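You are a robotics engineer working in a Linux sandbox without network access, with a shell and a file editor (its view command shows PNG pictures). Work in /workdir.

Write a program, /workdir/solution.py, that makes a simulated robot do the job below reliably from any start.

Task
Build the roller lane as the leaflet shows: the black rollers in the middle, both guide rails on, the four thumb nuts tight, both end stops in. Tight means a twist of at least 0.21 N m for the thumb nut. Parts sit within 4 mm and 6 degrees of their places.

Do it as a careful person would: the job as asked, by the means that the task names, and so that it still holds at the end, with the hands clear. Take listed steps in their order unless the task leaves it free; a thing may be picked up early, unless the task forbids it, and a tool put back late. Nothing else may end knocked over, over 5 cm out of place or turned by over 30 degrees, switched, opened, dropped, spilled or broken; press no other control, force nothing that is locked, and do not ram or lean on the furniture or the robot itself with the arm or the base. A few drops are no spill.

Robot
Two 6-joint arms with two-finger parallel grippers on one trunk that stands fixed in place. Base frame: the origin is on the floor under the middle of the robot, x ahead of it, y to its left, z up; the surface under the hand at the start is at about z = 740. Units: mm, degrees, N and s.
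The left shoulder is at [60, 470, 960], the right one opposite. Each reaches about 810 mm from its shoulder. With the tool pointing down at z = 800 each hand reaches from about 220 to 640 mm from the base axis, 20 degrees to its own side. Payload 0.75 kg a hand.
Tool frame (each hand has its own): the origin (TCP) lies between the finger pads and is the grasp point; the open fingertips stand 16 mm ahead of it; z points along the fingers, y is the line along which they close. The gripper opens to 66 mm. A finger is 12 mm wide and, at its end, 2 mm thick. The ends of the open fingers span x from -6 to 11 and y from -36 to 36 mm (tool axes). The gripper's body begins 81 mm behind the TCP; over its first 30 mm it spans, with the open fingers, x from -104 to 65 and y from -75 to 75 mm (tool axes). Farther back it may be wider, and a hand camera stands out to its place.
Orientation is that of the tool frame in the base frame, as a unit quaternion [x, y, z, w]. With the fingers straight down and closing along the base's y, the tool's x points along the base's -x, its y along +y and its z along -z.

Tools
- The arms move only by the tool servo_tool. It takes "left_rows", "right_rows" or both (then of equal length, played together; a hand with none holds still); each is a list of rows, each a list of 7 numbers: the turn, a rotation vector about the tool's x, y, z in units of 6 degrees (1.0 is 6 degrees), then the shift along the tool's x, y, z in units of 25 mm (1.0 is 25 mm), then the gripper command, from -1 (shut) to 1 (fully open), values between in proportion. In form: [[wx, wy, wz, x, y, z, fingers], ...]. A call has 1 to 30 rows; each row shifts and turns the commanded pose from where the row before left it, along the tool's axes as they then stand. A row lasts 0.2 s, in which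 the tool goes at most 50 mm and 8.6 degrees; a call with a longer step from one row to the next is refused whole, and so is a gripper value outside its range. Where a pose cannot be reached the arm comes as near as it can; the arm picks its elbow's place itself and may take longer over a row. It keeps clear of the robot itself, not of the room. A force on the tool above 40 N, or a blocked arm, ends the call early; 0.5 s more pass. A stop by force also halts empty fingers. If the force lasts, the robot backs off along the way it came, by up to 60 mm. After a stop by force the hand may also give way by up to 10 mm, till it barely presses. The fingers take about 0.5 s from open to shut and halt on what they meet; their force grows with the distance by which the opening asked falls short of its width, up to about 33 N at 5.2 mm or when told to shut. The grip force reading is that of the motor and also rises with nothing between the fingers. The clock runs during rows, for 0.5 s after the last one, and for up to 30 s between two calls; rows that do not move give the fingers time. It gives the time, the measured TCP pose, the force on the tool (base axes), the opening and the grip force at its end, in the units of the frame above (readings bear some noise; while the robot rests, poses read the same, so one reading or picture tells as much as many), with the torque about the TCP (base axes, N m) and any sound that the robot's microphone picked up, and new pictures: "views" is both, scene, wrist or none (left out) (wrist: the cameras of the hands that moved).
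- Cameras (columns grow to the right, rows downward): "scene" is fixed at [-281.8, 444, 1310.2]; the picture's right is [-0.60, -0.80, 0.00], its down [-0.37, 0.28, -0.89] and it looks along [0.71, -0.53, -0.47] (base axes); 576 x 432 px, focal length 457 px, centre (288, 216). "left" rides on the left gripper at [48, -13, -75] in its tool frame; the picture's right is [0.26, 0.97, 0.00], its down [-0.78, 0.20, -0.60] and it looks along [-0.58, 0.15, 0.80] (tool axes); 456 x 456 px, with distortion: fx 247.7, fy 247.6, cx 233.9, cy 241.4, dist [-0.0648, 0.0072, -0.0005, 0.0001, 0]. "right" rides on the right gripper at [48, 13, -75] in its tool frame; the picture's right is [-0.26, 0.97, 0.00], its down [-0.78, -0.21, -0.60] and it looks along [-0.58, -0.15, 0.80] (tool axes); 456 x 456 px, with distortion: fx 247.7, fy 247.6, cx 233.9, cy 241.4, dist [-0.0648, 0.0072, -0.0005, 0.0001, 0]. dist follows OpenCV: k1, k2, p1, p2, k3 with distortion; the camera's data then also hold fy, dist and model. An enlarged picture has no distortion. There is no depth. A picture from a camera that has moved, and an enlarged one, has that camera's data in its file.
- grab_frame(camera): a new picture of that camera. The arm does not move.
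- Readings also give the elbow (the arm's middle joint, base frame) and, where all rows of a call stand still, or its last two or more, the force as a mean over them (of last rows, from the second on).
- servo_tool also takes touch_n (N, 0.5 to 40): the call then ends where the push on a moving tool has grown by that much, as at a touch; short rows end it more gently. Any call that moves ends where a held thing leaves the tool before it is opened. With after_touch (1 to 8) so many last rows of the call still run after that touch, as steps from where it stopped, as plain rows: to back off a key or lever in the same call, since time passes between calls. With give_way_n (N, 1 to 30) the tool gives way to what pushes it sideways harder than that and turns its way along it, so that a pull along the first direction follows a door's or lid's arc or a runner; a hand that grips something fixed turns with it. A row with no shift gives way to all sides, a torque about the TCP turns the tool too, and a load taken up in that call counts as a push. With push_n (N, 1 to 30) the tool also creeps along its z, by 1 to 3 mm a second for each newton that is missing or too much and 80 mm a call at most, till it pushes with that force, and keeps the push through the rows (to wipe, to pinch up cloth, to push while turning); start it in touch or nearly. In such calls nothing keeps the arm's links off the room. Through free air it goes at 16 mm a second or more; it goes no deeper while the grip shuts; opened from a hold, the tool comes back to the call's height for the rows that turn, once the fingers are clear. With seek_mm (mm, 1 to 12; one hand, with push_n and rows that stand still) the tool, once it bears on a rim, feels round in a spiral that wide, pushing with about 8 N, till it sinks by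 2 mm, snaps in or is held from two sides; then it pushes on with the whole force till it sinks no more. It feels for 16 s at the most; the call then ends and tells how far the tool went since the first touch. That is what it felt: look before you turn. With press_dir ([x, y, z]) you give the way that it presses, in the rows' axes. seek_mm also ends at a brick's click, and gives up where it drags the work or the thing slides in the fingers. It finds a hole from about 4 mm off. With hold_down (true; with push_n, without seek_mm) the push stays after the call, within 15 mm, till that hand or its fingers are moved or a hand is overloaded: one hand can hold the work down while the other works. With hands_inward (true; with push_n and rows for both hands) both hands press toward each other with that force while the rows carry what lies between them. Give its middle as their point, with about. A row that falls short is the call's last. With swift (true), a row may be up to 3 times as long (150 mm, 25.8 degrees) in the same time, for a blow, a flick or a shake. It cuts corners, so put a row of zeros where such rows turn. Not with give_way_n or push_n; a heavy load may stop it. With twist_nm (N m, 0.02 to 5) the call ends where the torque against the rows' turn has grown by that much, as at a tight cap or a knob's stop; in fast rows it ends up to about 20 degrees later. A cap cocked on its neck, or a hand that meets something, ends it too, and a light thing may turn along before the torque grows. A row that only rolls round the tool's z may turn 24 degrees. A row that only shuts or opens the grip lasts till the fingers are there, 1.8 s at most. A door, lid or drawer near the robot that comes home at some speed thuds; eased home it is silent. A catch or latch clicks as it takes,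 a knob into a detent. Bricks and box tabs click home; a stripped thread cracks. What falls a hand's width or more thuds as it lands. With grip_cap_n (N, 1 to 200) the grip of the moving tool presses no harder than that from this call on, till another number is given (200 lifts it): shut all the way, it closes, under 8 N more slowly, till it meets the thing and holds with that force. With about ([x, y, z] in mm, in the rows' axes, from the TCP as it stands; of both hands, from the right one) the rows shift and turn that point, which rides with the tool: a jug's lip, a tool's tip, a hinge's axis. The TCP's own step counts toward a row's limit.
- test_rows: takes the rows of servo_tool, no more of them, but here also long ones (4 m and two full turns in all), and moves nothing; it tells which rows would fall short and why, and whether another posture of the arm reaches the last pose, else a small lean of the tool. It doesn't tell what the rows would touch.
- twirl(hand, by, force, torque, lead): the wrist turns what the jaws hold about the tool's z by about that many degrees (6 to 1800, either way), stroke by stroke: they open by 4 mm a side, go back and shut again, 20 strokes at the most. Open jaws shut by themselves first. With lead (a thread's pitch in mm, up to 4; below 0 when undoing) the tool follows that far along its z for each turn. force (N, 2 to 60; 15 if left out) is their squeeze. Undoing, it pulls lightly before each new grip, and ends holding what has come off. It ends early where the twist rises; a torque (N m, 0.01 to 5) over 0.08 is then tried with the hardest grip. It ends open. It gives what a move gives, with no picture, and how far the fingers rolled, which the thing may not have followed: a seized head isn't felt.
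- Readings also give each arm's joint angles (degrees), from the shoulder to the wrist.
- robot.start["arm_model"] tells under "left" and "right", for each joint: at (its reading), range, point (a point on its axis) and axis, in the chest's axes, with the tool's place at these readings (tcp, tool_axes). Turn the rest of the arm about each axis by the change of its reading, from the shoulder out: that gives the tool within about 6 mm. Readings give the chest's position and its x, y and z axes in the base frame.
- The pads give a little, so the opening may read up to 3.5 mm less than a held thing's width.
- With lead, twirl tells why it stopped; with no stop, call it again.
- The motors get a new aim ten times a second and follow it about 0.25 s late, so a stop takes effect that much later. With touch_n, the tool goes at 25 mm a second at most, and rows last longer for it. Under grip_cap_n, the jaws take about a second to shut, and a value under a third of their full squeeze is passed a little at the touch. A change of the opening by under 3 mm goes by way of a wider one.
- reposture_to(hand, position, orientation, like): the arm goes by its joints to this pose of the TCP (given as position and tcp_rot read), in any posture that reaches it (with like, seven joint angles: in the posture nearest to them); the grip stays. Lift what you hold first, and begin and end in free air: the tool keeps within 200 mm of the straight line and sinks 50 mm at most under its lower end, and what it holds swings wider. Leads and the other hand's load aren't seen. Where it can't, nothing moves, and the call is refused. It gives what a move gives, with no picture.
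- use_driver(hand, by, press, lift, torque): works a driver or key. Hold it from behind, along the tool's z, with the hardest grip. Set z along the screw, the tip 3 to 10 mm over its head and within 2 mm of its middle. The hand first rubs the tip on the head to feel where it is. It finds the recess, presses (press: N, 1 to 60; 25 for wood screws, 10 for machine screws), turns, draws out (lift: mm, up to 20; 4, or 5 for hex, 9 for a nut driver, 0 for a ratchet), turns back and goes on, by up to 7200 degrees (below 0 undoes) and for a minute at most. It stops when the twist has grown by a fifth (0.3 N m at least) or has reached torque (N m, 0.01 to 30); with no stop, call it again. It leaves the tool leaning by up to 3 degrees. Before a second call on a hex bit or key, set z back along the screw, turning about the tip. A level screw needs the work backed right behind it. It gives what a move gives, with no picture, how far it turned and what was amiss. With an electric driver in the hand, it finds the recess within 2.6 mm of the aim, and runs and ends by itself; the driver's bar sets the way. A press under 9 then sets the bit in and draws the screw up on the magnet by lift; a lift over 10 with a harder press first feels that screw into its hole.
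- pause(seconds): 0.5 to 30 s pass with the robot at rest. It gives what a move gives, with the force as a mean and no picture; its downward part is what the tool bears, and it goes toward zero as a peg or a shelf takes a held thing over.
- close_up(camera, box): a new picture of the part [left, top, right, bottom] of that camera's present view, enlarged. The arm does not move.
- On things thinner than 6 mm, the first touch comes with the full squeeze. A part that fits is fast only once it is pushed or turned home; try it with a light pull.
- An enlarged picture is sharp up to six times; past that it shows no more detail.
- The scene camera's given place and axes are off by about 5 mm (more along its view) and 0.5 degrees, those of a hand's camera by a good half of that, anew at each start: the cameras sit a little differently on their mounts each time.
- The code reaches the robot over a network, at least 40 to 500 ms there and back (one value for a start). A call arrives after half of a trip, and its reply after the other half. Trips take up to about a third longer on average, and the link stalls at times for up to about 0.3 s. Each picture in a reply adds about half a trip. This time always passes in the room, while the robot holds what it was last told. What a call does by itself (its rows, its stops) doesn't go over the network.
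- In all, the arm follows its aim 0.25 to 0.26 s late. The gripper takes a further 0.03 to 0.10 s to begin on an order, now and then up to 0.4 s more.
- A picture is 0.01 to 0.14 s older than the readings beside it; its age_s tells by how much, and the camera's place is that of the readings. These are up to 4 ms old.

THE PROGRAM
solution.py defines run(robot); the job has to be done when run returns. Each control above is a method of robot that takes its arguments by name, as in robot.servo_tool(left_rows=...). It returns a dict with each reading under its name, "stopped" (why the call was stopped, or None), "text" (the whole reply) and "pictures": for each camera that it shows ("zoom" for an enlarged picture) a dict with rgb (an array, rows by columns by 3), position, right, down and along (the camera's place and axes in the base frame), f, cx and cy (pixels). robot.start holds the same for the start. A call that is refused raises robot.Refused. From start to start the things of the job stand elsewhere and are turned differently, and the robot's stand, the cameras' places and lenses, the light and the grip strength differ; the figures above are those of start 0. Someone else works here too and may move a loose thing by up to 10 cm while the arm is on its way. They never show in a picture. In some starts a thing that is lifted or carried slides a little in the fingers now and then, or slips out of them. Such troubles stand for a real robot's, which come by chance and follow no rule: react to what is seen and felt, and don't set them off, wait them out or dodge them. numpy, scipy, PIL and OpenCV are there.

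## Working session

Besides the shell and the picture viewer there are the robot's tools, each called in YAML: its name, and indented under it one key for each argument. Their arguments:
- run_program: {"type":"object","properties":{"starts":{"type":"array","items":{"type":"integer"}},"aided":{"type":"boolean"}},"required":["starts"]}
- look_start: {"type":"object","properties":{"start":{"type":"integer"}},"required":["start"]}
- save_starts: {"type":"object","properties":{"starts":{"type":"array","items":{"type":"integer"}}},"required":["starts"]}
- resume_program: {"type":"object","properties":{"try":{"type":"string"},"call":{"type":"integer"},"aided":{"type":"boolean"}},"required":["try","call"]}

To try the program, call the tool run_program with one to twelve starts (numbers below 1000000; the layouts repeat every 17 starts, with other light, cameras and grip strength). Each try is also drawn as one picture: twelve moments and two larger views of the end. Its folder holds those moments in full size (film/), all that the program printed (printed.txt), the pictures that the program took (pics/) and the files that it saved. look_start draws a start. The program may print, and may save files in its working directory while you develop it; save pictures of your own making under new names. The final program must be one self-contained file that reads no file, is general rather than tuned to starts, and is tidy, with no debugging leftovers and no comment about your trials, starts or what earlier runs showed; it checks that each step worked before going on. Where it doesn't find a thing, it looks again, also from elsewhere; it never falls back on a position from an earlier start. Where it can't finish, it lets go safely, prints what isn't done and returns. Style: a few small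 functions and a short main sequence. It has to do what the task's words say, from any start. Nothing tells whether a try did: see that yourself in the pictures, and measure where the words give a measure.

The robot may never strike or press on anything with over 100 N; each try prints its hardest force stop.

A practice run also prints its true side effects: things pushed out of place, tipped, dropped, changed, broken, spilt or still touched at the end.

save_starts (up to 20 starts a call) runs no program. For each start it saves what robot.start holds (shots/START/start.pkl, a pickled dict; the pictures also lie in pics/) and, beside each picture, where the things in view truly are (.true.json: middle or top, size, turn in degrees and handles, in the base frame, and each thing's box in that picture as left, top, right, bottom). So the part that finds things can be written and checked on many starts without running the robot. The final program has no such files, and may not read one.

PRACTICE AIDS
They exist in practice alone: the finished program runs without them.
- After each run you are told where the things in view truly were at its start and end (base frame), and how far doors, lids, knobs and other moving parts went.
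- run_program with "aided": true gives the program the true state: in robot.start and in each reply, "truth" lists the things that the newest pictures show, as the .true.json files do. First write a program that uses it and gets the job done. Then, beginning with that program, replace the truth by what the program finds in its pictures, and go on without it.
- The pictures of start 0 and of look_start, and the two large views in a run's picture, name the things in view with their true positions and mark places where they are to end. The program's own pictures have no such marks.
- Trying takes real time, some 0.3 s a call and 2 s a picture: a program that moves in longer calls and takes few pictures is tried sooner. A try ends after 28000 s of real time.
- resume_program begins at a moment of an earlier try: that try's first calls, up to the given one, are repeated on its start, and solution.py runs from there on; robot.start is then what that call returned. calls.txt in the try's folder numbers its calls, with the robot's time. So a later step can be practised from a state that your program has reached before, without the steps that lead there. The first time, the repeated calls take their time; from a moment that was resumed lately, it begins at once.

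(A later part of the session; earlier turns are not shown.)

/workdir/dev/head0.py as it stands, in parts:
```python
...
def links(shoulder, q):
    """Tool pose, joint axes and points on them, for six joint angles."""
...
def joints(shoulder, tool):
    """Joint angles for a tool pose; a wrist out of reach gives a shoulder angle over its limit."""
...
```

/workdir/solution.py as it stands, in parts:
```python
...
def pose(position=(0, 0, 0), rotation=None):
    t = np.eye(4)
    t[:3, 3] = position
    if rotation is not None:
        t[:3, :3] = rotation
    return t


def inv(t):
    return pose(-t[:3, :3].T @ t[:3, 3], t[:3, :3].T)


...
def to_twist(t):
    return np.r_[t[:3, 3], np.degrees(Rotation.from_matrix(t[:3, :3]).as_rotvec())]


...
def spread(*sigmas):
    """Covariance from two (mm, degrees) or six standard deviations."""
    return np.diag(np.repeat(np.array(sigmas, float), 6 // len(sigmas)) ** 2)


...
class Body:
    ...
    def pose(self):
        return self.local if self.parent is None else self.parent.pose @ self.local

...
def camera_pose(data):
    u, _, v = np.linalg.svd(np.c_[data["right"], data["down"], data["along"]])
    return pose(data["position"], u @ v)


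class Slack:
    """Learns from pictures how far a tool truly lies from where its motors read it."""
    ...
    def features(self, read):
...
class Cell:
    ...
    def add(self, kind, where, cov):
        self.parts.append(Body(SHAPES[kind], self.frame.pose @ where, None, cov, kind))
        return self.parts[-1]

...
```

```bash
cd /workdir && cat src/c_vision.py src/d_arm.py src/e_cell.py
```

```text
# ---------------------------------------------------------------- seeing

PIXEL_MIDDLE, EDGE_NOISE = .5, 1.0
# Colours relative to the table top.
PAINTS = {"table": (1, 1, 1), "black": (.2, .2, .2), "hand": (.2, .2, .2), "cap": (.42, .42, .44),
          "grey": (.62, .62, .65), "steel": (.75, .75, .75), "blue": (.25, .42, .85),
          "red": (1.05, .3, .28), "yellow": (1.05, .82, .15), "brass": (.4, .3, .1)}
PAINT_NAMES = list(PAINTS)
PAINT_RGB = np.array(list(PAINTS.values()), float)


def paint_ids(*names):
    return [PAINT_NAMES.index(n) for n in names]


def tints(rgb):
    """How blue, red and yellow white-balanced pixels are, each from 0 to 1."""
    r, g, b = np.moveaxis(rgb, -1, 0)
    total = np.maximum(rgb.max(-1), .12)
    ramp = lambda v, low, high: np.clip((v / total - low) / (high - low), 0, 1)
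    return {"blue": ramp(b - r, .15, .35), "red": ramp(r - g, .3, .5),
            "yellow": ramp(np.minimum(g - b, 2 * (g - .55 * r)), .15, .35)}


class Picture:
    """One picture and the camera body that took it."""

    def __init__(self, data, camera):
        self.camera, self.f = camera, data["f"]
        self.scale = np.array([data["f"], data.get("fy", data["f"])])
        self.centre = np.array([data["cx"], data["cy"]]) - PIXEL_MIDDLE
        self.dist = np.array(data.get("dist", np.zeros(5)), float)
        self.size = np.array(data["rgb"].shape[1::-1])
        self.raw = data["rgb"].astype(np.float32)
        self.rgb = None

    def project(self, points):
        """Pixels and depths of points."""
        p = apply(inv(self.camera.pose), points)
        xy = np.clip(p[..., :2] / np.maximum(p[..., 2:], 1e-3), -1.6, 1.6)
        k1, k2, p1, p2, k3 = self.dist
        r2 = (xy ** 2).sum(-1, keepdims=True)
        xy = xy * (1 + r2 * (k1 + r2 * (k2 + r2 * k3)) + 2 * xy @ [[p2], [p1]]) + r2 * [p2, p1]
        return xy * self.scale + self.centre, p[..., 2]

    def rays(self, pixels):
        xy = (np.asarray(pixels, float).reshape(-1, 1, 2) - self.centre) / self.scale
        xy = cv2.undistortPoints(xy, np.eye(3), self.dist).reshape(-1, 2)
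        return unit(np.c_[xy, np.ones(len(xy))]) @ self.camera.pose[:3, :3].T

    def inside(self, pixels, margin=0):
        return ((pixels > margin) & (pixels < self.size - 1 - margin)).all(-1)

    def sample(self, pixels, image=None):
        pixels = np.asarray(pixels, np.float32)
        image = self.rgb if image is None else image
        return cv2.remap(image, pixels[..., 0], pixels[..., 1], cv2.INTER_LINEAR, borderMode=cv2.BORDER_REPLICATE)

    def balance(self, bodies):
        """Scales the colours so that the table top is white."""
        grid = np.mgrid[4:self.size[0]:12, 4:self.size[1]:12].reshape(2, -1).T
        seen = self.raw[grid[:, 1], grid[:, 0]]
        paint = cast(bodies, self.camera.position, self.rays(grid))[1]
        plain = (np.ptp(seen, axis=1) < .3 * seen.max(1)) & (seen.max(1) > 70)
        table = plain & (paint == 0)
        chosen = seen[table if table.sum() > 30 else plain if plain.sum() > 30 else ...]
        self.rgb = self.raw / np.maximum(np.median(chosen, axis=0), 40)


def cast(bodies, eye, rays):
    """Distance, paint and body number of what each ray meets first."""
    distance = np.full(len(rays), np.inf)
    paint, owner = np.zeros(len(rays), int), np.full(len(rays), -1)
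    for number, body in enumerate(bodies):
        t = body.pose
        local_eye, local_rays = apply(inv(t), eye), rays @ t[:3, :3]
        for solid in body.solids:
            to = solid.middle - local_eye
            reach = to @ to - solid.radius ** 2
            near = np.flatnonzero(local_rays @ to > (np.sqrt(reach) if reach > 0 else -np.inf))
            if len(near):
                d = solid.hit(local_eye, local_rays[near])
                nearer = d < distance[near]
                near = near[nearer]
                distance[near], paint[near], owner[near] = d[nearer], PAINT_NAMES.index(solid.paint), number
    return distance, paint, owner


def usable(inner, outer):
    """Which pairs of paints give an edge whose sign of contrast is known."""
    steel, dark = paint_ids("steel"), paint_ids("black", "hand", "cap", "blue", "red", "yellow")
    contrast = np.linalg.norm(PAINT_RGB[inner] - PAINT_RGB[outer], axis=1)
    vague = (np.isin(inner, steel) & ~np.isin(outer, dark)) | (np.isin(outer, steel) & ~np.isin(inner, dark))
    return (contrast > .3) & ~vague & (outer != PAINT_NAMES.index("hand"))


class Edges:
    """Points along the visible outlines of some bodies in a picture."""

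    def __init__(self, picture, bodies, wanted, step=4.0, clear=2.5):
        self.picture, self.bodies = picture, bodies
        eye = picture.camera.position
        ends, owner, paint = [np.zeros((0, 2, 3))], [], []
        for number, body in enumerate(bodies):
            if any(body is w for w in wanted):
                t = body.pose
                local_eye = apply(inv(t), eye)
                for solid in body.solids:
                    if solid.sharp:
                        ends.append(apply(t, solid.outline(local_eye)))
                        owner += [number] * len(ends[-1])
                        paint += [PAINT_NAMES.index(solid.paint)] * len(ends[-1])
        ends = np.concatenate(ends)
        along = ends[:, 1] - ends[:, 0]
        counts = np.ceil(np.linalg.norm(along, axis=1) * picture.f / 250 / .8 + 1e-6).astype(int).clip(1, 600)
        edge = np.repeat(np.arange(len(ends)), counts)
        share = (np.arange(len(edge)) - np.repeat(np.cumsum(counts) - counts, counts) + .5) / counts[edge]
        points = ends[edge, 0] + along[edge] * share[:, None]
        pixels, depth = picture.project(points)
        side = np.cross(unit(points - eye), along[edge] / counts[edge, None])
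        length = np.linalg.norm(side, axis=1) * picture.f / np.maximum(depth, 1)
        length *= (depth > 15) & picture.inside(pixels, 3)
        keep = np.diff(np.floor(np.cumsum(length) / step), prepend=0) > 0
        points, side, depth, edge = points[keep], unit(side[keep]), depth[keep], edge[keep]
        owner, paint = np.array(owner, int)[edge], np.array(paint, int)[edge]
        offsets = np.array([-clear, -.3, .3, clear])[:, None, None] * side * (depth / picture.f)[:, None]
        distance, met, who = (a.reshape(4, -1) for a in cast(bodies, eye, unit(points + offsets - eye).reshape(-1, 3)))
        own = (met == paint) & (who == owner)
        flip = own[2] & ~own[1]
        side[flip] *= -1
        met[:, flip], own[:, flip], distance[:, flip] = met[::-1, flip], own[::-1, flip], distance[::-1, flip]
        far = np.linalg.norm(points - eye, axis=1)
        keep = own[0] & own[1] & (met[2] == met[3]) & (distance[2] > far - 3) & usable(paint, met[2])
        self.owner, self.inner, self.outer = owner[keep], paint[keep], met[2, keep]
        self.local, self.local_side = points[keep], side[keep]
        for number in np.unique(self.owner):
            mine, back = self.owner == number, inv(bodies[number].pose)
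            self.local[mine] = apply(back, self.local[mine])
            self.local_side[mine] = self.local_side[mine] @ back[:3, :3].T
        self.locate()

    def locate(self):
        """Where the points now lie, in space and in the picture."""
        self.points, self.side = self.local.copy(), self.local_side.copy()
        for number in np.unique(self.owner):
            mine, t = self.owner == number, self.bodies[number].pose
            self.points[mine], self.side[mine] = apply(t, self.local[mine]), self.local_side[mine] @ t[:3, :3].T
        self.pixels = self.picture.project(self.points)[0]
        along = np.cross(self.side, unit(self.points - self.picture.camera.position))
        tangent = unit(self.picture.project(self.points + .1 * along)[0] - self.pixels)
        outward = (self.picture.project(self.points + .1 * self.side)[0] - self.pixels) / .1
        self.normal = tangent[:, ::-1] * [1, -1]
        rate = (outward * self.normal).sum(1)
        self.normal *= np.sign(rate)[:, None]
        self.rate = np.abs(rate)

    def strength(self, offsets):
        """How much the picture looks like each edge at these distances across it."""
        picture, gaps = self.picture, np.arange(offsets[0] - 2.5, offsets[-1] + 2.6, .5)
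        line = self.pixels[:, None] + gaps[None, :, None] * self.normal[:, None]
        sideways = (self.normal[:, ::-1] * [1, -1])[:, None]
        rgb = sum(picture.sample(line + k * sideways) for k in (-1, 0, 1)) / 3
        level = (rgb * unit(PAINT_RGB[self.outer] - PAINT_RGB[self.inner])[:, None]).sum(2)
        slope = (level[:, 7:-3] + level[:, 6:-4] - level[:, 4:-6] - level[:, 3:-7]) / 2
        tint = tints(rgb)
        plain = 1 - sum(tint.values()).clip(0, 1)
        like = {"table": plain * np.clip((rgb.mean(2) - .3) / .2, 0, 1), "steel": np.ones_like(plain),
                "grey": plain * np.clip((1.05 - rgb.mean(2)) / .15, 0, 1), "brass": 1 - tint["red"],
                "cap": plain * np.clip((.85 - rgb.mean(2)) / .2, 0, 1), **tint}
        like["black"] = like["hand"] = np.clip((.7 - rgb.max(2)) / .2, 0, 1)
        like = np.stack([like[name] for name in PAINT_NAMES])
        rows = np.arange(len(rgb))
        fitting = like[self.inner, rows, :-10] * (.3 + .7 * like[self.outer, rows, 10:])
        return slope, fitting * picture.inside(line[:, 5:-5], 1)

    def match(self, reach):
        """Finds each edge in the picture, up to reach pixels away."""
        self.found, self.quality = self.pixels, np.zeros(len(self.pixels))
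        if not len(self.pixels):
            return
        reach = np.broadcast_to(reach, len(self.pixels))
        widest = np.ceil(reach.max()) + 1
        offsets = np.arange(-widest, widest + .1, .5)
        slope, fitting = self.strength(offsets)
        peak = np.zeros_like(slope, bool)
        peak[:, 1:-1] = (slope[:, 1:-1] >= slope[:, :-2]) & (slope[:, 1:-1] > slope[:, 2:])
        score = np.sqrt(slope.clip(0, .5)) * fitting * peak * (1 - .5 * (offsets / reach[:, None]) ** 2).clip(0)
        rows, best = np.arange(len(slope)), score.argmax(1).clip(1, len(offsets) - 2)
        a, b, c = (slope[rows, best + k] for k in (-1, 0, 1))
        exact = offsets[best] + .25 * ((a - c) / np.minimum(a - 2 * b + c, -1e-6)).clip(-1, 1)
        self.found = self.pixels + exact[:, None] * self.normal
        self.quality = np.clip((b - .04) / .12, 0, 1) * fitting[rows, best] * (score[rows, best] > 0)

    def error(self):
        return ((self.found - self.pixels) * self.normal).sum(1)

    def jacobian(self, free):
        """Pixels that each point moves outward for a small twist of each free body."""
        columns = []
        for body in free:
            t = body.pose
            sign = np.array([b.rides_on(body) for b in self.bodies], float) - self.picture.camera.rides_on(body)
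            side = self.side @ t[:3, :3] * (self.rate * sign[self.owner])[:, None]
            columns += [side, np.radians(np.cross(apply(inv(t), self.points), side))]
        return np.hstack(columns)

    def agreement(self, body=None, within=1.2):
        """Share of the points, and their number, that the picture shows where they belong."""
        mine = np.array([body is None or b is body for b in self.bodies])[self.owner]
        good = (self.quality > .3) & (np.abs(self.error()) < within) & mine
        return good.sum() / max(mine.sum(), 1), int(good.sum())


def fit(pictures, bodies, wanted, free, rounds=6, widest=14.0, priors=None):
    """Moves the free bodies till the outlines of the wanted ones match the pictures."""
    priors = priors or [b.local.copy() for b in free]
    firmness = np.zeros((6 * len(free),) * 2)
    for k, body in enumerate(free):
        firmness[6 * k:6 * k + 6, 6 * k:6 * k + 6] = np.linalg.inv(body.cov)
    prior_cov = cov = np.linalg.inv(firmness)
    for picture in pictures:
        if picture.rgb is None:
            picture.balance(bodies)
    for k in range(rounds):
        limit = widest * (2.5 / widest) ** (k / max(rounds - 2, 1))
        edges = [Edges(p, bodies, wanted) for p in pictures]
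        for e in edges:
            j = e.jacobian(free)
            doubt = np.sqrt(((j @ prior_cov) * j).sum(1))
            e.reach = np.clip(2 + 2.5 * doubt, 2.5, max(limit, 2.5))
            e.match(e.reach)
        for inner in range(4):
            normal = firmness.copy()
            pull = firmness @ np.concatenate([to_twist(inv(b.local) @ p) for b, p in zip(free, priors)])
            for e in edges:
                j, error = e.jacobian(free), e.error()
                scale = np.maximum(e.reach * .5 * .6 ** inner, .6)
                weight = e.quality / (1 + (error / scale) ** 2) ** 2 / np.maximum(scale, EDGE_NOISE) ** 2
                normal += j.T @ (j * weight[:, None])
                pull += j.T @ (error * weight)
            cov = np.linalg.inv(normal)
            for body, twist in zip(free, (cov @ pull).reshape(-1, 6)):
                body.local = body.local @ from_twist(twist)
            for e in edges:
                e.locate()
    return edges, [cov[6 * k:6 * k + 6, 6 * k:6 * k + 6] for k in range(len(free))]


# ---------------------------------------------------------------- the arms

OPEN = 66.0


def camera_pose(data):
    u, _, v = np.linalg.svd(np.c_[data["right"], data["down"], data["along"]])
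    return pose(data["position"], u @ v)


class Slack:
    """Learns from pictures how far a tool truly lies from where its motors read it."""

    # Joint zeros, sag under weight, gear errors, the place of the shoulder, and what drifts as the arm moves.
    SIGMA = np.r_[[1.0, 1.5, 2, 3, 3, 3], [.3] * 4, [.2] * 12, [3, 3, 3, .3, .3, .3], [.12, .12, .15, .3, .3, .3], [.5] * 3]
    DRIFT = slice(28, 37)

    def __init__(self, shoulder):
        self.shoulder, self.at = shoulder, None
        self.mean, self.cov = np.zeros(len(self.SIGMA)), np.diag(self.SIGMA ** 2)

    def features(self, read):
        q = joints(self.shoulder, read)
        q[1] = min(q[1], 80)
        tool, axes, points = links(self.shoulder, q)
        p, back = read[:3, 3], read[:3, :3].T
        per_joint = np.vstack([back @ np.radians(np.cross(axes, p - points)).T, back @ axes.T])
        weight = np.cross(p - 110 * read[:3, 2] - points, -Z)
        sag = (axes * weight).sum(1)[1:5] / [300, 200, 100, 100]
        base = np.block([[back, back @ np.radians(np.cross(np.eye(3), p - [450, 0, TABLE_Z])).T], [0 * back, back]])
        q = np.radians(q)
        return np.hstack([per_joint, per_joint[:, 1:5] * sag, per_joint * np.sin(q), per_joint * np.cos(q),
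                          base, per_joint, np.eye(6)[:, :3]])

    def moved(self, read):
        """Lets the local part of what was learnt fade with the way gone."""
        if self.at is not None:
            far, turned = gap(self.at, read)
            keep = np.ones(len(self.mean))
            keep[self.DRIFT] = np.exp(-far / 150 - turned / 40)
            self.mean = self.mean * keep
            self.cov = self.cov * np.outer(keep, keep) + np.diag((1 - keep ** 2) * self.SIGMA ** 2)
        self.at = read

    def true(self, read):
        return read @ from_twist(self.features(read) @ self.mean)

    def read(self, true):
        read = true
        for _ in range(3):
            read = true @ inv(from_twist(self.features(read) @ self.mean))
        return read

    def doubt(self, read):
        f = self.features(read)
        return f @ self.cov @ f.T + spread(.15, .05)

    def learn(self, read, seen, seen_cov):
        f, doubt = self.features(read), self.doubt(read)
        gain = self.cov @ f.T @ np.linalg.inv(doubt)
        self.mean = self.mean + gain @ (to_twist(inv(read) @ seen) - f @ self.mean)
        self.cov = self.cov - gain @ (doubt - seen_cov) @ gain.T


class Arm:
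    """One arm with its gripper and camera. Poses are true ones unless they are called read or command."""

    def __init__(self, cell, name):
        self.cell, self.name, self.side = cell, name, 1 if name == "left" else -1
        start = cell.robot.start
        self.shoulder = np.add(start["chest position"], start["arm_model"][name]["point"][1])
        self.slack = Slack(self.shoulder)
        self.tool = Body(palm_solids())
        self.fingers = [Body(finger_solids(s), parent=self.tool) for s in (-1, 1)]
        self.note(start)
        self.command, self.width, self.held = self.read, OPEN, None
        self.camera = Body(local=inv(self.read) @ camera_pose(start["pictures"][name]), parent=self.tool,
                           cov=spread(2, 2, 3, .35, .35, .35))

    def note(self, reply):
        """Takes in the readings of a reply."""
        get = lambda key: reply[f"{self.name}_{key}"]
        self.read = pose(get("position"), Rotation.from_quat(get("tcp_rot")).as_matrix())
        self.opening, self.force, self.torque = get("opening"), np.array(get("wrist_force")), np.array(get("ft_torque"))
        self.slack.moved(self.read)
        self.tool.local, self.tool.cov = self.slack.true(self.read), self.slack.doubt(self.read)
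        for side, finger in zip((-1, 1), self.fingers):
            finger.local = pose([0, side * self.opening / 2, 0])

    @property
    def pose(self):
        return self.tool.local

    def rows(self, command, width, step=40.0, swing=8.0):
        """The rows that take the commanded pose straight to another one."""
        far, turned = gap(self.command, command)
        n = int(max(np.ceil(far / step), np.ceil(turned / swing), 1))
        start, rows = self.command, []
        for k in range(n):
            ahead = blend(start, command, (k + 1) / n)
            v = to_twist(inv(self.command) @ ahead)
            rows.append((ahead, [*map(float, v[3:] / 6), *map(float, v[:3] / 25), float(np.clip(width / 33 - 1, -1, 1))]))
            self.command = ahead
        return rows

    def play(self, commands, step=40.0, swing=8.0, **options):
        """Runs through commanded poses, or (pose, opening) pairs. Tells why it was stopped, if it was."""
        rows = []
        for item in commands:
            command, self.width = item if isinstance(item, tuple) else (item, self.width)
            rows += self.rows(command, self.width, step, swing)
        for k in range(0, len(rows), 30):
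            reply = self.cell.call("servo_tool", **{f"{self.name}_rows": [r for _, r in rows[k:k + 30]]}, **options)
            if reply["stopped"]:
                self.command = self.read
                return reply["stopped"]
        return None

    def set_fingers(self, width, **options):
        return self.play([(self.command, width)] * 2, **options)

    def route(self, goal):
        """Commanded poses along a straight line in the joints to a true pose."""
        a, b = joints(self.shoulder, self.command), joints(self.shoulder, self.slack.read(goal))
        a, b = a.clip(JOINT_LOW + .5, JOINT_HIGH - .5), b.clip(JOINT_LOW + .5, JOINT_HIGH - .5)
        probe = [links(self.shoulder, a + (b - a) * s)[0] for s in np.linspace(0, 1, 9)]
        far, turned = np.max([gap(p, q) for p, q in zip(probe, probe[1:])], axis=0) * 8
        n = int(max(far / 30, turned / 6.5)) + 2
        shares = np.r_[0, np.cumsum(np.minimum(np.minimum(np.arange(n + 2) + 1, n + 2 - np.arange(n + 2)), 3))]
        return [links(self.shoulder, a + (b - a) * s)[0] for s in shares[1:] / shares[-1]]

    def go(self, goal):
        return self.play(self.route(goal))


# ---------------------------------------------------------------- the work place

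class Cell:
    """The robot, and what it knows of the things on the table."""

    def __init__(self, robot):
        self.robot = robot
        self.frame = Body(frame_solids(), pose([520, 0, TABLE_Z]), cov=spread(15, 15, 3, .1, .1, 1.5))
        self.stands = Body(stand_solids(), parent=self.frame)
        self.parts = []
        self.arms = self.left, self.right = Arm(self, "left"), Arm(self, "right")
        self.scene_camera = Body(local=camera_pose(robot.start["pictures"]["scene"]), cov=spread(5, 5, 8, .5, .5, .5))

    def call(self, tool, **arguments):
        reply = getattr(self.robot, tool)(**arguments)
        if "left_position" in reply:
            for arm in self.arms:
                arm.note(reply)
        return reply

    def bodies(self, viewer=None):
        hands = [b for arm in self.arms for b in arm.fingers + [arm.tool] * (arm is not viewer)]
        return [self.frame, self.stands] + self.parts + hands

    def picture(self, arm=None):
        name = arm.name if arm else "scene"
        reply = self.call("grab_frame", camera=name)
        return Picture(reply["pictures"][name], arm.camera if arm else self.scene_camera)

    def add(self, kind, where, cov):
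        self.parts.append(Body(SHAPES[kind], self.frame.pose @ where, None, cov, kind))
        return self.parts[-1]
```

```bash
cd /workdir && cat dev/tools.py dev/x_err.py build.sh; ls runs; ls start0 start0/pics shots/0 shots/0/pics
```

```text
import pickle, time, os
np.set_printoptions(precision=2, suppress=True, linewidth=170)
LOG=[]
def dump(): pickle.dump(LOG,open('log.pkl','wb'))
def down(yaw=0,lean=(0,0)):
    return Rotation.from_rotvec(np.radians([lean[1],-lean[0],0])).as_matrix()@turn(Z,yaw)@np.diag([-1.,1,-1])
def from_truth(cell,truth):
    r1=min((t for t in truth if 'roller' in t['name']),key=lambda t:t['centre'][0])['centre']
    cell.frame.local=pose([r1[0]+167,r1[1]-335,740.])
    for t in truth:
        c=np.array(t['centre']); R=turn(Z,t['yaw']); n=t['name']
        if 'roller' in n: k,T=('steel' if 'steel' in n else 'black'),pose(c,turn(Z,90))
        elif 'rail' in n: k,T='rail',pose(c-[0,0,18],R)
        elif 'stop' in n: k,T='stop',pose(c-[0,0,41],turn(Z,90))
        elif 'nut' in n: k,T='nut',pose(c-[0,0,9],R)
        else: continue
        cell.add(k,inv(cell.frame.pose)@T,spread(.5,.5,.3,.05,.05,.4))
def draw(e,scale=1.0,text=None):
    im=cv2.resize(e.picture.raw.astype(np.uint8),None,fx=scale,fy=scale,interpolation=cv2.INTER_CUBIC)
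    err=e.error() if hasattr(e,'found') else np.zeros(len(e.pixels)); q=getattr(e,'quality',np.ones(len(err)))
    for p,r,w in zip(e.pixels,err,q):
        c=(0,255,0) if w>.3 and abs(r)<1 else (255,160,0) if w>.3 else (255,0,255)
        cv2.circle(im,tuple(np.round(((p+.5)*scale-.5)*8).astype(int)),8,c,-1,cv2.LINE_AA,3)
    if text: cv2.putText(im,text,(3,14),0,.45,(0,255,255),1,cv2.LINE_AA)
    return im
def sheet(ims,name,cols=4):
    h=max(i.shape[0] for i in ims); w=max(i.shape[1] for i in ims)
    W=np.zeros((h*((len(ims)+cols-1)//cols),w*cols,3),np.uint8)
    for j,i in enumerate(ims): W[j//cols*h:j//cols*h+i.shape[0],j%cols*w:j%cols*w+i.shape[1]]=i
    cv2.imwrite(name,W[:,:,::-1])
def campose(c):
    R=np.c_[c['right'],c['down'],c['along']]; u,_,v=np.linalg.svd(R); return pose(c['position'],u@v)
def run(robot):
    cell=Cell(robot); from_truth(cell,robot.start['truth']); C=cell.frame.position
    def look(arm,tag,calib=False):
        p=cell.picture(arm); B=cell.bodies(arm); pred=arm.tool.local.copy()
        if calib:
            e,c=fit([p],B,arm.fingers,[arm.camera],rounds=6,widest=14); arm.camera.cov=c[0]+spread(.3,.05); print('mount',arm.camera.local[:3,3],e[0].agreement(),np.sqrt(np.diag(c[0])))
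        e,c=fit([p],B,[cell.frame,cell.stands]+[b for b in cell.parts if b.kind!='nut'],[arm.tool],rounds=8,widest=30)
        print(tag,arm.name,'dev',to_twist(inv(pred)@arm.tool.local),'sd',np.sqrt(np.diag(c[0])),'%.2f %d'%e[0].agreement())
        LOG.append(dict(tag=tag,arm=arm.name,read=arm.read.copy(),cmd=arm.command.copy(),seen=arm.tool.local.copy(),cov=c[0],agree=e[0].agreement(),mount=arm.camera.local.copy(),raw=p.raw.astype(np.uint8),op=arm.opening))
        arm.slack.learn(arm.read,arm.tool.local,c[0])
    rng=np.random.default_rng(1)
    cell.left.go(pose([330,400,1000],down(0)))
    for arm in (cell.right,):
        s=arm.side
        arm.go(pose(C+[-120,s*140,220],down(-s*20))); look(arm,'first',True)
        arm.set_fingers(25); look(arm,'first',True); arm.set_fingers(66); look(arm,'first',True)
        T=pose(C+[-40,s*150,190],down(-s*30)); arm.go(T)
        q0=joints(arm.shoulder,arm.command)
        for j,a in ((0,1.5),(1,2.5),(2,2),(3,3),(4,3),(5,3)):
            for k in (1,0,-1,0):
                q=q0.copy(); q[j]+=k*a; arm.play([links(arm.shoulder,q)[0]]*2); look(arm,f'j{j}_{k}')
        for a in (-90,-45,45,90,135):
            arm.go(T@pose(rotation=turn(Z,a))); look(arm,f'roll{a}')
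        n=0
        while n<26:
            R=down(rng.uniform(-20,140),(rng.uniform(-10,40),rng.uniform(-20,45))); P=C+[rng.uniform(-170,20),rng.uniform(-260,0),rng.uniform(160,230)]
            T=pose(P,R); q=joints(arm.shoulder,T)
            if (q>JOINT_HIGH-6).any() or (q<JOINT_LOW+6).any() or q[4]<20: continue
            d=P+R[:,2]*(P[2]-770)/-R[2,2]-C
            if abs(d[0])>110 or abs(d[1])>200: continue
            n+=1; print(arm.go(T),end=' '); look(arm,'rand')
    dump()
#!/bin/bash
# usage: build.sh [extra files]  -> solution.py
cd /workdir; cat src/*.py "$@" > solution.py; python3 -m py_compile solution.py
002_start1
003_start6
004_start7
005_start6
006_start11
006_start12
006_start9
007_start1
007_start3
008_start1
008_start3
009_start11
009_start4
009_start7
009_start9
shots/0:
pics
start.pkl

shots/0/pics:
000_left.json
000_left.png
000_left.true.json
000_right.json
000_right.png
000_right.true.json
000_scene.json
000_scene.png
000_scene.true.json

start0:
pics

start0/pics:
000_left.json
000_left.png
000_right.json
000_right.png
000_scene.json
000_scene.png
```

```bash
cd /workdir && cat runs/009_start7/printed.txt | cut -c1-170 | head -80; cat shots/0/pics/000_scene.true.json | head -c 1500
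```

```text
mount [ 44.06  11.33 -75.32] (np.float64(0.9294117647058824), 79) [0.59 0.45 0.32 0.24 0.3  0.24]
first right dev [ 2.16 -5.75 -0.42  0.85  2.57  1.19] sd [0.35 0.35 0.26 0.08 0.09 0.04] 0.85 552
mount [ 43.87  11.33 -75.4 ] (np.float64(1.0), 71) [0.49 0.36 0.38 0.2  0.29 0.21]
first right dev [-0.58  0.13 -0.08  0.03 -0.19  0.03] sd [0.29 0.27 0.23 0.06 0.08 0.04] 0.82 468
mount [ 43.97  11.31 -75.59] (np.float64(0.9876543209876543), 80) [0.52 0.35 0.26 0.17 0.27 0.19]
first right dev [-0.03 -0.08 -0.07  0.05 -0.01  0.05] sd [0.23 0.23 0.19 0.05 0.06 0.04] 0.85 552
j0_1 right dev [-0.27 -0.26 -0.87 -0.19 -0.18 -0.04] sd [0.23 0.28 0.22 0.08 0.07 0.04] 0.85 427
j0_0 right dev [ 0.26 -0.02  0.3  -0.03  0.05 -0.01] sd [0.2  0.24 0.21 0.07 0.07 0.04] 0.78 392
j0_-1 right dev [ 0.03 -0.17  0.39 -0.06 -0.01  0.15] sd [0.19 0.24 0.23 0.07 0.06 0.03] 0.84 505
j0_0 right dev [ 0.05 -0.14 -0.22 -0.03 -0.   -0.04] sd [0.18 0.23 0.21 0.07 0.06 0.04] 0.82 411
j1_1 right dev [-0.05  0.19 -0.28  0.04 -0.09 -0.04] sd [0.16 0.22 0.21 0.07 0.06 0.03] 0.82 419
j1_0 right dev [-0.14 -0.08 -0.06  0.04 -0.07 -0.01] sd [0.16 0.2  0.19 0.06 0.06 0.03] 0.81 403
j1_-1 right dev [ 0.13  0.02  0.21 -0.08  0.04  0.02] sd [0.19 0.24 0.22 0.07 0.06 0.04] 0.79 397
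j1_0 right dev [-0.12 -0.15 -0.01 -0.   -0.04  0.  ] sd [0.17 0.21 0.2  0.06 0.06 0.03] 0.81 404
j2_1 right dev [ 0.36 -0.11  0.2   0.06  0.07 -0.01] sd [0.16 0.22 0.2  0.07 0.06 0.04] 0.82 401
j2_0 right dev [-0.28 -0.12 -0.14  0.01 -0.1   0.  ] sd [0.17 0.22 0.22 0.07 0.06 0.04] 0.80 401
j2_-1 right dev [ 0.05  0.39  0.16 -0.11  0.02  0.04] sd [0.19 0.25 0.23 0.07 0.06 0.03] 0.87 487
j2_0 right dev [ 0.02 -0.08 -0.29 -0.03  0.01 -0.04] sd [0.18 0.23 0.22 0.07 0.06 0.04] 0.79 391
j3_1 right dev [-0.03  0.23 -0.02 -0.09 -0.01 -0.03] sd [0.17 0.23 0.2  0.06 0.06 0.03] 0.83 425
j3_0 right dev [-0.09 -0.23 -0.11  0.02 -0.03 -0.02] sd [0.17 0.22 0.21 0.07 0.06 0.04] 0.80 401
j3_-1 right dev [ 0.24 -0.13  0.76 -0.02 -0.01  0.11] sd [0.17 0.22 0.22 0.07 0.06 0.04] 0.84 460
j3_0 right dev [-0.14  0.12 -0.32 -0.08 -0.04 -0.01] sd [0.17 0.22 0.22 0.07 0.06 0.04] 0.81 405
j4_1 right dev [ 0.23 -0.65  0.36  0.09  0.03 -0.04] sd [0.17 0.23 0.21 0.06 0.06 0.04] 0.84 444
j4_0 right dev [-0.17  0.14 -0.12 -0.08 -0.07  0.01] sd [0.17 0.22 0.21 0.06 0.06 0.04] 0.85 433
j4_-1 right dev [ 0.27  0.11  0.17 -0.05  0.03  0.07] sd [0.18 0.24 0.22 0.07 0.06 0.03] 0.87 508
j4_0 right dev [-0.16 -0.05 -0.3   0.01 -0.08 -0.1 ] sd [0.17 0.22 0.21 0.06 0.06 0.04] 0.84 422
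j5_1 right dev [-0.   -0.05 -0.01 -0.04 -0.03  0.01] sd [0.17 0.22 0.21 0.06 0.06 0.04] 0.84 406
j5_0 right dev [ 0.22 -0.19  0.07  0.02  0.04  0.01] sd [0.16 0.21 0.2  0.06 0.06 0.04] 0.85 428
j5_-1 right dev [-0.01  0.2  -0.12 -0.05 -0.03 -0.05] sd [0.16 0.21 0.2  0.06 0.05 0.04] 0.84 423
j5_0 right dev [-0.06 -0.17  0.03  0.01 -0.02  0.04] sd [0.16 0.21 0.2  0.06 0.05 0.04] 0.86 430
roll-90 right dev [ 1.48 -1.41 -0.75  0.35  0.28 -0.03] sd [0.19 0.25 0.15 0.07 0.05 0.03] 0.92 542
roll-45 right dev [ 0.48  0.11  0.09  0.13 -0.01 -0.01] sd [0.17 0.21 0.17 0.06 0.05 0.03] 0.82 534
roll45 right dev [ 1.37  1.59  0.09 -0.09  0.07 -0.07] sd [0.28 0.31 0.35 0.09 0.11 0.05] 0.86 357
roll90 right dev [ 1.7   1.15  0.33 -0.34  0.06  0.08] sd [0.31 0.24 0.19 0.07 0.08 0.05] 0.75 365
roll135 right dev [ 2.39  0.51 -0.63 -0.29  0.24 -0.11] sd [0.24 0.24 0.15 0.06 0.07 0.04] 0.85 458
None rand right dev [ 1.36 -1.97 -0.03  0.1   0.35  0.29] sd [0.29 0.31 0.18 0.06 0.07 0.05] 0.87 585
None rand right dev [ 3.11  1.12  1.41 -0.03  0.16 -0.1 ] sd [0.32 0.44 0.28 0.1  0.08 0.05] 0.86 459
None rand right dev [ 0.38 -0.37  0.09  0.04  0.02  0.09] sd [0.31 0.31 0.19 0.06 0.06 0.05] 0.93 429
None rand right dev [ 0.93 -0.18  0.62  0.07  0.48 -0.08] sd [0.29 0.36 0.25 0.08 0.08 0.04] 0.95 516
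None rand right dev [ 0.39 -1.37  0.09  0.04 -0.13  0.02] sd [0.45 0.24 0.35 0.05 0.07 0.06] 0.95 463
None rand right dev [ 1.65  0.07 -0.07 -0.11  0.09  0.46] sd [0.42 0.41 0.44 0.07 0.11 0.08] 0.81 251
None rand right dev [ 0.23  0.31 -0.35  0.04  0.12 -0.04] sd [0.34 0.36 0.32 0.07 0.09 0.06] 0.77 271
None rand right dev [-0.3  -1.01 -0.21  0.1   0.14  0.06] sd [0.23 0.34 0.31 0.07 0.07 0.04] 0.72 323
None rand right dev [ 0.91 -0.17 -0.82  0.05  0.03  0.3 ] sd [0.36 0.39 0.4  0.08 0.1  0.08] 0.81 246
None rand right dev [ 3.6   0.08  0.79 -0.09  0.32 -0.28] sd [0.36 0.2  0.24 0.05 0.07 0.05] 0.91 384
None rand right dev [ 1.11  0.44  0.55 -0.1   0.3  -0.08] sd [0.3  0.33 0.29 0.07 0.1  0.06] 0.88 259
None rand right dev [ 1.69 -1.19  0.14  0.03  0.21 -0.12] sd [0.25 0.17 0.17 0.05 0.05 0.03] 0.95 654
None rand right dev [ 0.68  0.98 -0.72 -0.08  0.2   0.01] sd [0.23 0.29 0.26 0.08 0.07 0.05] 0.81 406
None rand right dev [ 2.18 -0.54 -0.13  0.2   0.22  0.07] sd [0.41 0.36 0.36 0.08 0.06 0.06] 0.91 302
None rand right dev [ 0.76 -0.58 -0.15 -0.07  0.19  0.05] sd [0.27 0.31 0.23 0.1  0.08 0.06] 0.96 255
None rand right dev [ 1.39  1.15 -0.8  -0.11  0.19  0.01] sd [0.38 0.46 0.69 0.12 0.09 0.05] 0.73 241
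None rand right dev [ 1.87 -0.28  0.68  0.04  0.16  0.08] sd [0.26 0.24 0.22 0.06 0.06 0.04] 0.93 486
None rand right dev [ 2.3  -0.72  0.18  0.32  0.28 -0.15] sd [0.34 0.33 0.33 0.06 0.06 0.06] 0.91 401
None rand right dev [ 0.78  0.04 -0.17  0.03  0.21 -0.04] sd [0.21 0.32 0.16 0.07 0.06 0.03] 0.88 578
None rand right dev [ 1.94 -0.56  0.71  0.18  0.13 -0.27] sd [0.31 0.21 0.21 0.05 0.06 0.05] 0.91 446
None rand right dev [ 0.3   0.39  0.23 -0.12  0.14  0.04] sd [0.27 0.33 0.26 0.08 0.07 0.05] 0.88 511
None rand right dev [ 0.74  1.12 -1.63 -0.16  0.14 -0.04] sd [0.31 0.36 0.41 0.09 0.09 0.06] 0.82 325
None rand right dev [ 2.4   0.58  0.46 -0.11  0.28 -0.09] sd [0.3  0.26 0.29 0.08 0.07 0.05] 0.88 304
None rand right dev [ 1.05  0.07 -0.45 -0.13  0.35  0.2 ] sd [0.14 0.21 0.2  0.06 0.06 0.04] 0.94 450
None rand right dev [ 0.21  0.3  -0.79 -0.02  0.07  0.  ] sd [0.31 0.33 0.46 0.11 0.1  0.11] 0.73 165
None rand right dev [ 1.14  0.84  0.31 -0.07  0.13  0.07] sd [0.33 0.34 0.52 0.1  0.1  0.06] 0.77 207
{"time_s": 0.0, "things": [{"name": "short steel roller", "centre": [328.0, 285.0, 771.0], "size": [49.0, 49.0, 182.0], "yaw": -180.0, "tilt": 90, "foot_top_z": [746.0, 795.0], "box": [90, 305, 197, 368]}, {"name": "short rubber roller", "centre": [484.0, 285.0, 771.0], "size": [49.0, 49.0, 182.0], "yaw": -180.0, "tilt": 90, "foot_top_z": [746.0, 795.0], "box": [66, 265, 162, 316]}, {"name": "short rubber roller", "centre": [562.0, 285.0, 771.0], "size": [49.0, 49.0, 182.0], "yaw": -180.0, "tilt": 90, "foot_top_z": [746.0, 795.0], "box": [56, 248, 148, 294]}, {"name": "short steel roller", "centre": [406.0, 285.0, 771.0], "size": [49.0, 49.0, 182.0], "yaw": -180.0, "tilt": 90, "foot_top_z": [746.0, 795.0], "box": [77, 284, 178, 340]}, {"name": "guide rail", "centre": [264.0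, -154.0, 758.0], "size": [330.0, 24.0, 36.0], "yaw": -90.0, "tilt": 0, "foot_top_z": [740.0, 776.0], "box": [295, 247, 412, 305]}, {"name": "guide rail", "centre": [347.0, -10.0, 758.0], "size": [330.0, 24.0, 36.0], "yaw": -93.0, "tilt": 0, "foot_top_z": [740.0, 776.0], "box": [207, 252, 348, 314]}, {"name": "end stop", "centre": [502.0, -390.0, 786.0], "size": [4.0, 178.0, 83.0], "yaw": 0.0, "tilt": 0, "foot_top_z": [745.0, 828.0], "box": [338, 170, 388, 212]}, {"name": "end stop", "centre": [558.0, -390.0, 786.0], "size": [4.0, 178.0, 83.0], "yaw": 0.0, "tilt": 0, "foot_top_z": [745.0, 828.0], "box": [324, 164, 373, 204]}, {"name": "thumb nut", "centre": [350.0, -248.0, 749.0], "size": [28.0, 28.0, 19.0]
```

View /workdir/start0/pics/000_scene.png

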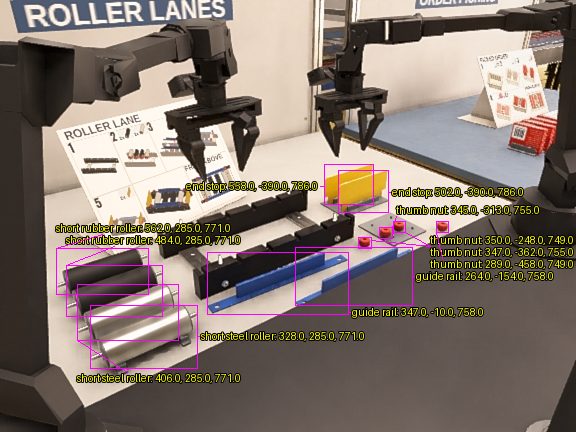

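```bash
cd /workdir && ./build.sh && cp solution.py lib.py && cat > dev/an9.py <<'E'
import sys,pickle; sys.path.insert(0,'/workdir')
from lib import *
np.set_printoptions(precision=2,suppress=True,linewidth=170)
for s in (7,9,11,4):
    L=pickle.load(open(f'/workdir/runs/009_start{s}/log.pkl','rb'))
    st=pickle.load(open(f'/workdir/shots/{s}/start.pkl','rb'))
    sh=np.add(st["chest position"], st["arm_model"]['right']["point"][1])
    sl=Slack(sh)
    nominal=inv(pose(st['right_position'],Rotation.from_quat(st['right_tcp_rot']).as_matrix()))@camera_pose(st['pictures']['right'])
    print(s,'mount-nominal (tool axes)',to_twist(L[-1]['mount']@inv(nominal)), 'pos',L[-1]['mount'][:3,3]-nominal[:3,3])
    D=[d for d in L if d['tag'] in('rand',) or d['tag'].startswith('roll') or d['tag']=='j5_0']
    for const in (0,1):
        sig=np.r_[Slack.SIGMA[:28],[4*const+1e-3]*3,[1*const+1e-3]*3]
        A=[];b=[];W=[]
        for d in D:
            f=np.hstack([sl.features(d['read'])[:,:28],np.eye(6)])
            C=d['cov']+spread(.3,.07)
            w=np.linalg.cholesky(np.linalg.inv(C)).T
            A.append(w@f); b.append(w@to_twist(inv(d['read'])@d['seen'])); W.append(f)
        A=np.vstack(A+[np.diag(1/sig)]); b=np.concatenate(b+[np.zeros(len(sig))])
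        x=np.linalg.lstsq(A,b,rcond=None)[0]
        sd=np.sqrt(np.diag(np.linalg.inv(A.T@A)))
        r=np.array([to_twist(inv(d['read'])@d['seen'])-f@x for d,f in zip(D,W)])
        print('  const',const,'rms',r.std(0),'mean',r.mean(0),'\n     c',x[28:],'sd',sd[28:],'\n     zeros',x[:6],'sag',x[6:10],'\n   sin',x[10:16],'cos',x[16:22],'base',x[22:28])
E
python3 dev/an9.py
```

```text
7 mount-nominal (tool axes) [-5.34 -1.03 -1.51 -0.05  0.04 -0.07] pos [-5.37 -1.15 -1.55]
  const 0 rms [0.68 0.68 0.47 0.16 0.13 0.09] mean [ 1.08  0.05 -0.21 -0.01  0.13  0.01] 
     c [ 0. -0. -0.  0.  0.  0.] sd [0. 0. 0. 0. 0. 0.] 
     zeros [-0.42  0.24  0.27  0.5   1.8   0.59] sag [ 0.11  0.02  0.8  -0.19] 
   sin [-0.31 -0.19 -0.3   0.47  0.26  0.09] cos [-0.04  0.15  0.01  0.2   0.4   0.06] base [ 4.48  1.16  4.25  0.09 -0.34  0.25]
  const 1 rms [0.4  0.37 0.43 0.12 0.1  0.09] mean [-0.04  0.02 -0.06 -0.    0.01  0.01] 
     c [ 1.89  0.01 -0.87 -0.01  0.23  0.08] sd [0.09 0.09 0.39 0.02 0.02 0.95] 
     zeros [-0.49  0.32  0.08  0.64  2.01  0.71] sag [0.01 0.03 0.47 0.03] 
   sin [-0.03 -0.14 -0.11  0.41  0.02  0.09] cos [-0.07 -0.06  0.03 -0.06  0.12  0.04] base [ 5.05  0.93  1.34 -0.02 -0.2   0.31]
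9 mount-nominal (tool axes) [ 2.48  0.32 -2.2  -0.21  0.33  0.1 ] pos [ 2.02  0.12 -2.52]
  const 0 rms [0.54 0.64 0.37 0.09 0.08 0.07] mean [ 0.93 -0.03 -0.03  0.03  0.07  0.  ] 
     c [ 0. -0.  0.  0.  0. -0.] sd [0. 0. 0. 0. 0. 0.] 
     zeros [ 0.91  0.29 -0.58 -3.15  1.01 -1.12] sag [ 0.13  0.15  0.35 -0.34] 
   sin [-0.33 -0.17 -0.18  0.11  0.15  0.02] cos [ 0.02  0.27 -0.11  0.27  0.1   0.09] base [ 0.33  1.72  2.31 -0.1  -0.   -0.01]
  const 1 rms [0.25 0.26 0.27 0.08 0.06 0.06] mean [-0.05 -0.   -0.01  0.    0.01 -0.  ] 
     c [ 1.67 -0.07  0.19  0.05  0.13 -0.1 ] sd [0.09 0.09 0.37 0.02 0.02 0.95] 
     zeros [ 0.75  0.31 -0.7  -3.11  1.2  -0.88] sag [ 0.04  0.18  0.19 -0.02] 
   sin [ 0.   -0.03 -0.06  0.09 -0.07  0.03] cos [ 0.08  0.04 -0.12  0.12 -0.05  0.06] base [ 0.85  1.83  0.64 -0.12  0.16  0.01]
11 mount-nominal (tool axes) [-1.23  1.44  2.25 -0.24  0.19  0.12] pos [-1.51  1.22  2.04]
  const 0 rms [0.63 0.7  0.45 0.1  0.11 0.09] mean [ 1.1  -0.06 -0.09  0.07  0.06  0.01] 
     c [ 0. -0. -0.  0.  0. -0.] sd [0. 0. 0. 0. 0. 0.] 
     zeros [-0.18  0.12 -0.11  0.87  0.14 -3.2 ] sag [ 0.08 -0.06  0.65 -0.15] 
   sin [-0.31 -0.22 -0.13  0.2   0.01 -0.06] cos [0.04 0.3  0.11 0.11 0.16 0.03] base [-1.42 -0.79  4.13  0.32 -0.23 -0.08]
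  const 1 rms [0.26 0.3  0.38 0.08 0.07 0.08] mean [-0.06 -0.01 -0.06 -0.01  0.02  0.  ] 
     c [ 1.94 -0.2  -0.26  0.14  0.09 -0.31] sd [0.09 0.09 0.37 0.02 0.02 0.95] 
     zeros [-0.3   0.18 -0.38  0.99  0.4  -2.74] sag [-0.02  0.04  0.31  0.14] 
   sin [-0.01 -0.09 -0.    0.11 -0.26 -0.04] cos [ 0.09  0.05  0.11 -0.07  0.01 -0.  ] base [-0.86 -0.79  1.76  0.27 -0.03 -0.04]
4 mount-nominal (tool axes) [-3.17  0.9   4.94 -0.27 -0.38  0.28] pos [-2.73  0.79  5.2 ]
  const 0 rms [0.48 0.65 0.41 0.1  0.12 0.11] mean [ 0.87  0.04  0.01  0.11 -0.01  0.01] 
     c [ 0. -0. -0.  0.  0.  0.] sd [0. 0. 0. 0. 0. 0.] 
     zeros [-0.73  1.27 -0.46  1.33  0.22  3.59] sag [ 0.01 -0.05  0.32  0.05] 
   sin [-0.36 -0.18  0.06  0.22  0.57 -0.02] cos [ 0.35  0.03 -0.11  0.13  0.16  0.14] base [ 0.94 -2.15  7.4   0.08 -0.63  0.16]
  const 1 rms [0.32 0.36 0.34 0.1  0.07 0.09] mean [-0.07 -0.01 -0.01 -0.01  0.02  0.  ] 
     c [ 1.56 -0.06 -0.08  0.18 -0.02  0.37] sd [0.08 0.09 0.38 0.02 0.02 0.95] 
     zeros [-0.73  1.16 -0.43  1.42  0.66  3.32] sag [-0.03 -0.01  0.06  0.07] 
   sin [-0.12 -0.06  0.03  0.12  0.13  0.02] cos [ 0.25 -0.03 -0.11  0.03  0.1   0.09] base [ 1.79 -1.66  6.44  0.08 -0.55  0.19]
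```

```bash
cd /workdir && cat > dev/an9b.py <<'E'
import sys,pickle; sys.path.insert(0,'/workdir')
from lib import *
np.set_printoptions(precision=2,suppress=True,linewidth=170)
st=pickle.load(open(f'/workdir/shots/7/start.pkl','rb'))
print({k:v for k,v in st.items() if k.startswith('right')})
for s in (7,9,11,4):
    L=pickle.load(open(f'/workdir/runs/009_start{s}/log.pkl','rb'))
    sh=np.array([60,-470,960.])
    C=np.array([joints(sh,d['cmd']) for d in L]); R=np.array([joints(sh,d['read']) for d in L])
    idx=[i for i,d in enumerate(L) if d['tag']=='rand']
    print(s)
    for j in range(6):
        I=[i for i in idx if abs(C[i,j]-C[i-1,j])>3]
        sg=np.sign(C[I,j]-C[np.array(I)-1,j]); e=(C-R)[I,j]
        g=[]
        for i in I:
            tool,axes,points=links(sh,R[i]); w=np.cross(tool[:3,3]-110*tool[:3,2]-points,-Z); g.append((axes*w).sum(1)[j]/100)
        A=np.c_[sg,g,np.ones(len(I))]; x=np.linalg.lstsq(A,e,rcond=None)[0]
        print('  j',j,'band,sag,const',x,'rms %.2f'%(e-A@x).std(),len(I),' +:',np.round([e[sg>0].mean(),e[sg>0].std()],2),' -:',np.round([e[sg<0].mean(),e[sg<0].std()],2))
    if s==7:
        for i,d in enumerate(L[3:27],3): print(d['tag'],R[i]-C[4], )
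E
python3 dev/an9b.py
```

```text
{'right_position': [342.4, -87.0, 984.0], 'right_tcp_rot': [0.0, 1.0, -0.005, -0.003], 'right_wrist_force': [1.0, 0.6, -0.1], 'right_ft_torque': [0.03, -0.01, 0.01], 'right_opening': 65.9, 'right_finger_force': 0.0, 'right_joint angles': [53.6, 24.6, 0.0, 70.0, 0.0, 86.1, 53.5], 'right_elbow': [166.1, -327.3, 1204.8]}
7
  j 0 band,sag,const [0.17 0.   0.08] rms 0.10 21  +: [0.25 0.1 ]  -: [-0.09  0.09]
  j 1 band,sag,const [ 1.1  -0.45  1.69] rms 0.12 21  +: [0.49 0.14]  -: [-1.38  0.25]
  j 2 band,sag,const [ 0.34 -0.1   0.56] rms 0.19 24  +: [0.58 0.15]  -: [-0.1   0.22]
  j 3 band,sag,const [ 0.3   0.29 -0.25] rms 0.32 26  +: [-0.01  0.22]  -: [-0.53  0.39]
  j 4 band,sag,const [ 0.24 -0.3  -0.17] rms 0.19 26  +: [0.02 0.17]  -: [-0.51  0.21]
  j 5 band,sag,const [ 0.09 -0.    0.19] rms 0.38 25  +: [0.28 0.42]  -: [0.1  0.32]
j0_1 [ 1.28 -0.47  0.19  0.19 -0.   -0.03]
j0_0 [-0.02 -0.39 -0.19  0.23  0.29 -0.29]
j0_-1 [-1.37 -0.38 -0.14  0.27  0.24 -0.45]
j0_0 [-0.21 -0.33 -0.17  0.23  0.21 -0.23]
j1_1 [-0.19  2.1  -0.32  0.23  0.2  -0.21]
j1_0 [-0.21  1.61 -0.28  0.3   0.23 -0.25]
j1_-1 [-0.17 -0.85 -0.42  0.21  0.37 -0.18]
j1_0 [-0.17 -0.91  0.28  0.26 -0.16 -0.19]
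j2_1 [-0.15 -0.68  1.9   0.26 -0.02 -0.17]
j2_0 [-0.21 -0.59  0.19  0.5   0.12 -0.27]
j2_-1 [-0.14 -0.49 -1.86  0.38  0.12 -0.22]
j2_0 [-0.09 -0.47  0.05  0.24 -0.11 -0.11]
j3_1 [-0.11 -0.47  0.04  2.96 -0.04  0.03]
j3_0 [-0.1  -0.43  0.04  0.6   0.07 -0.08]
j3_-1 [-0.14 -0.38 -0.06 -2.44  0.18 -0.24]
j3_0 [-0.08 -0.41 -0.04  0.02  0.26 -0.17]
j4_1 [-0.11 -0.4  -0.09  0.36  3.04 -0.14]
j4_0 [-0.1  -0.32 -0.23  0.36  0.84 -0.14]
j4_-1 [-0.11 -0.33 -0.2   0.36 -2.57 -0.19]
j4_0 [-0.1  -0.23 -0.3   0.34  0.2  -0.14]
j5_1 [-0.11 -0.21 -0.31  0.36  0.39  2.79]
j5_0 [-0.12 -0.25 -0.22  0.38  0.25  0.06]
j5_-1 [-0.06 -0.17 -0.31  0.23  0.34 -2.83]
j5_0 [-0.08 -0.2  -0.21  0.17  0.27 -0.08]
9
  j 0 band,sag,const [0.12 0.   0.07] rms 0.08 21  +: [0.19 0.06]  -: [-0.06  0.1 ]
  j 1 band,sag,const [ 1.12 -0.49  1.56] rms 0.12 21  +: [0.28 0.18]  -: [-1.56  0.28]
  j 2 band,sag,const [ 0.36 -0.36  1.44] rms 0.21 25  +: [0.7  0.15]  -: [-0.01  0.26]
  j 3 band,sag,const [ 0.18  0.07 -0.04] rms 0.33 25  +: [0.13 0.25]  -: [-0.22  0.38]
  j 4 band,sag,const [ 0.28 -0.   -0.28] rms 0.19 25  +: [-0.    0.17]  -: [-0.56  0.2 ]
  j 5 band,sag,const [ 0.3  -0.    0.05] rms 0.27 25  +: [0.35 0.31]  -: [-0.25  0.21]
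11
  j 0 band,sag,const [ 0.12  0.   -0.1 ] rms 0.07 21  +: [0.03 0.08]  -: [-0.22  0.07]
  j 1 band,sag,const [ 1.08 -0.36  1.09] rms 0.21 21  +: [0.38 0.2 ]  -: [-1.49  0.31]
  j 2 band,sag,const [ 0.5  -0.97  3.12] rms 0.26 24  +: [0.67 0.22]  -: [-0.28  0.33]
  j 3 band,sag,const [ 0.12 -0.07  0.18] rms 0.25 25  +: [0.31 0.25]  -: [0.05 0.26]
  j 4 band,sag,const [ 0.28 -0.08 -0.24] rms 0.19 25  +: [0.03 0.18]  -: [-0.55  0.19]
  j 5 band,sag,const [ 0.35  0.   -0.15] rms 0.27 26  +: [0.2 0.3]  -: [-0.5   0.24]
4
  j 0 band,sag,const [0.14 0.   0.06] rms 0.07 23  +: [0.2  0.08]  -: [-0.08  0.06]
  j 1 band,sag,const [ 1.24 -0.61  2.4 ] rms 0.15 20  +: [0.42 0.17]  -: [-1.54  0.32]
  j 2 band,sag,const [ 0.3   0.02 -0.13] rms 0.25 26  +: [0.23 0.18]  -: [-0.36  0.29]
  j 3 band,sag,const [ 0.11 -0.19 -0.31] rms 0.19 25  +: [-0.15  0.2 ]  -: [-0.42  0.18]
  j 4 band,sag,const [ 0.15 -0.46  0.05] rms 0.24 26  +: [0.14 0.28]  -: [-0.25  0.2 ]
  j 5 band,sag,const [0.22 0.   0.04] rms 0.24 26  +: [0.27 0.24]  -: [-0.18  0.23]
```

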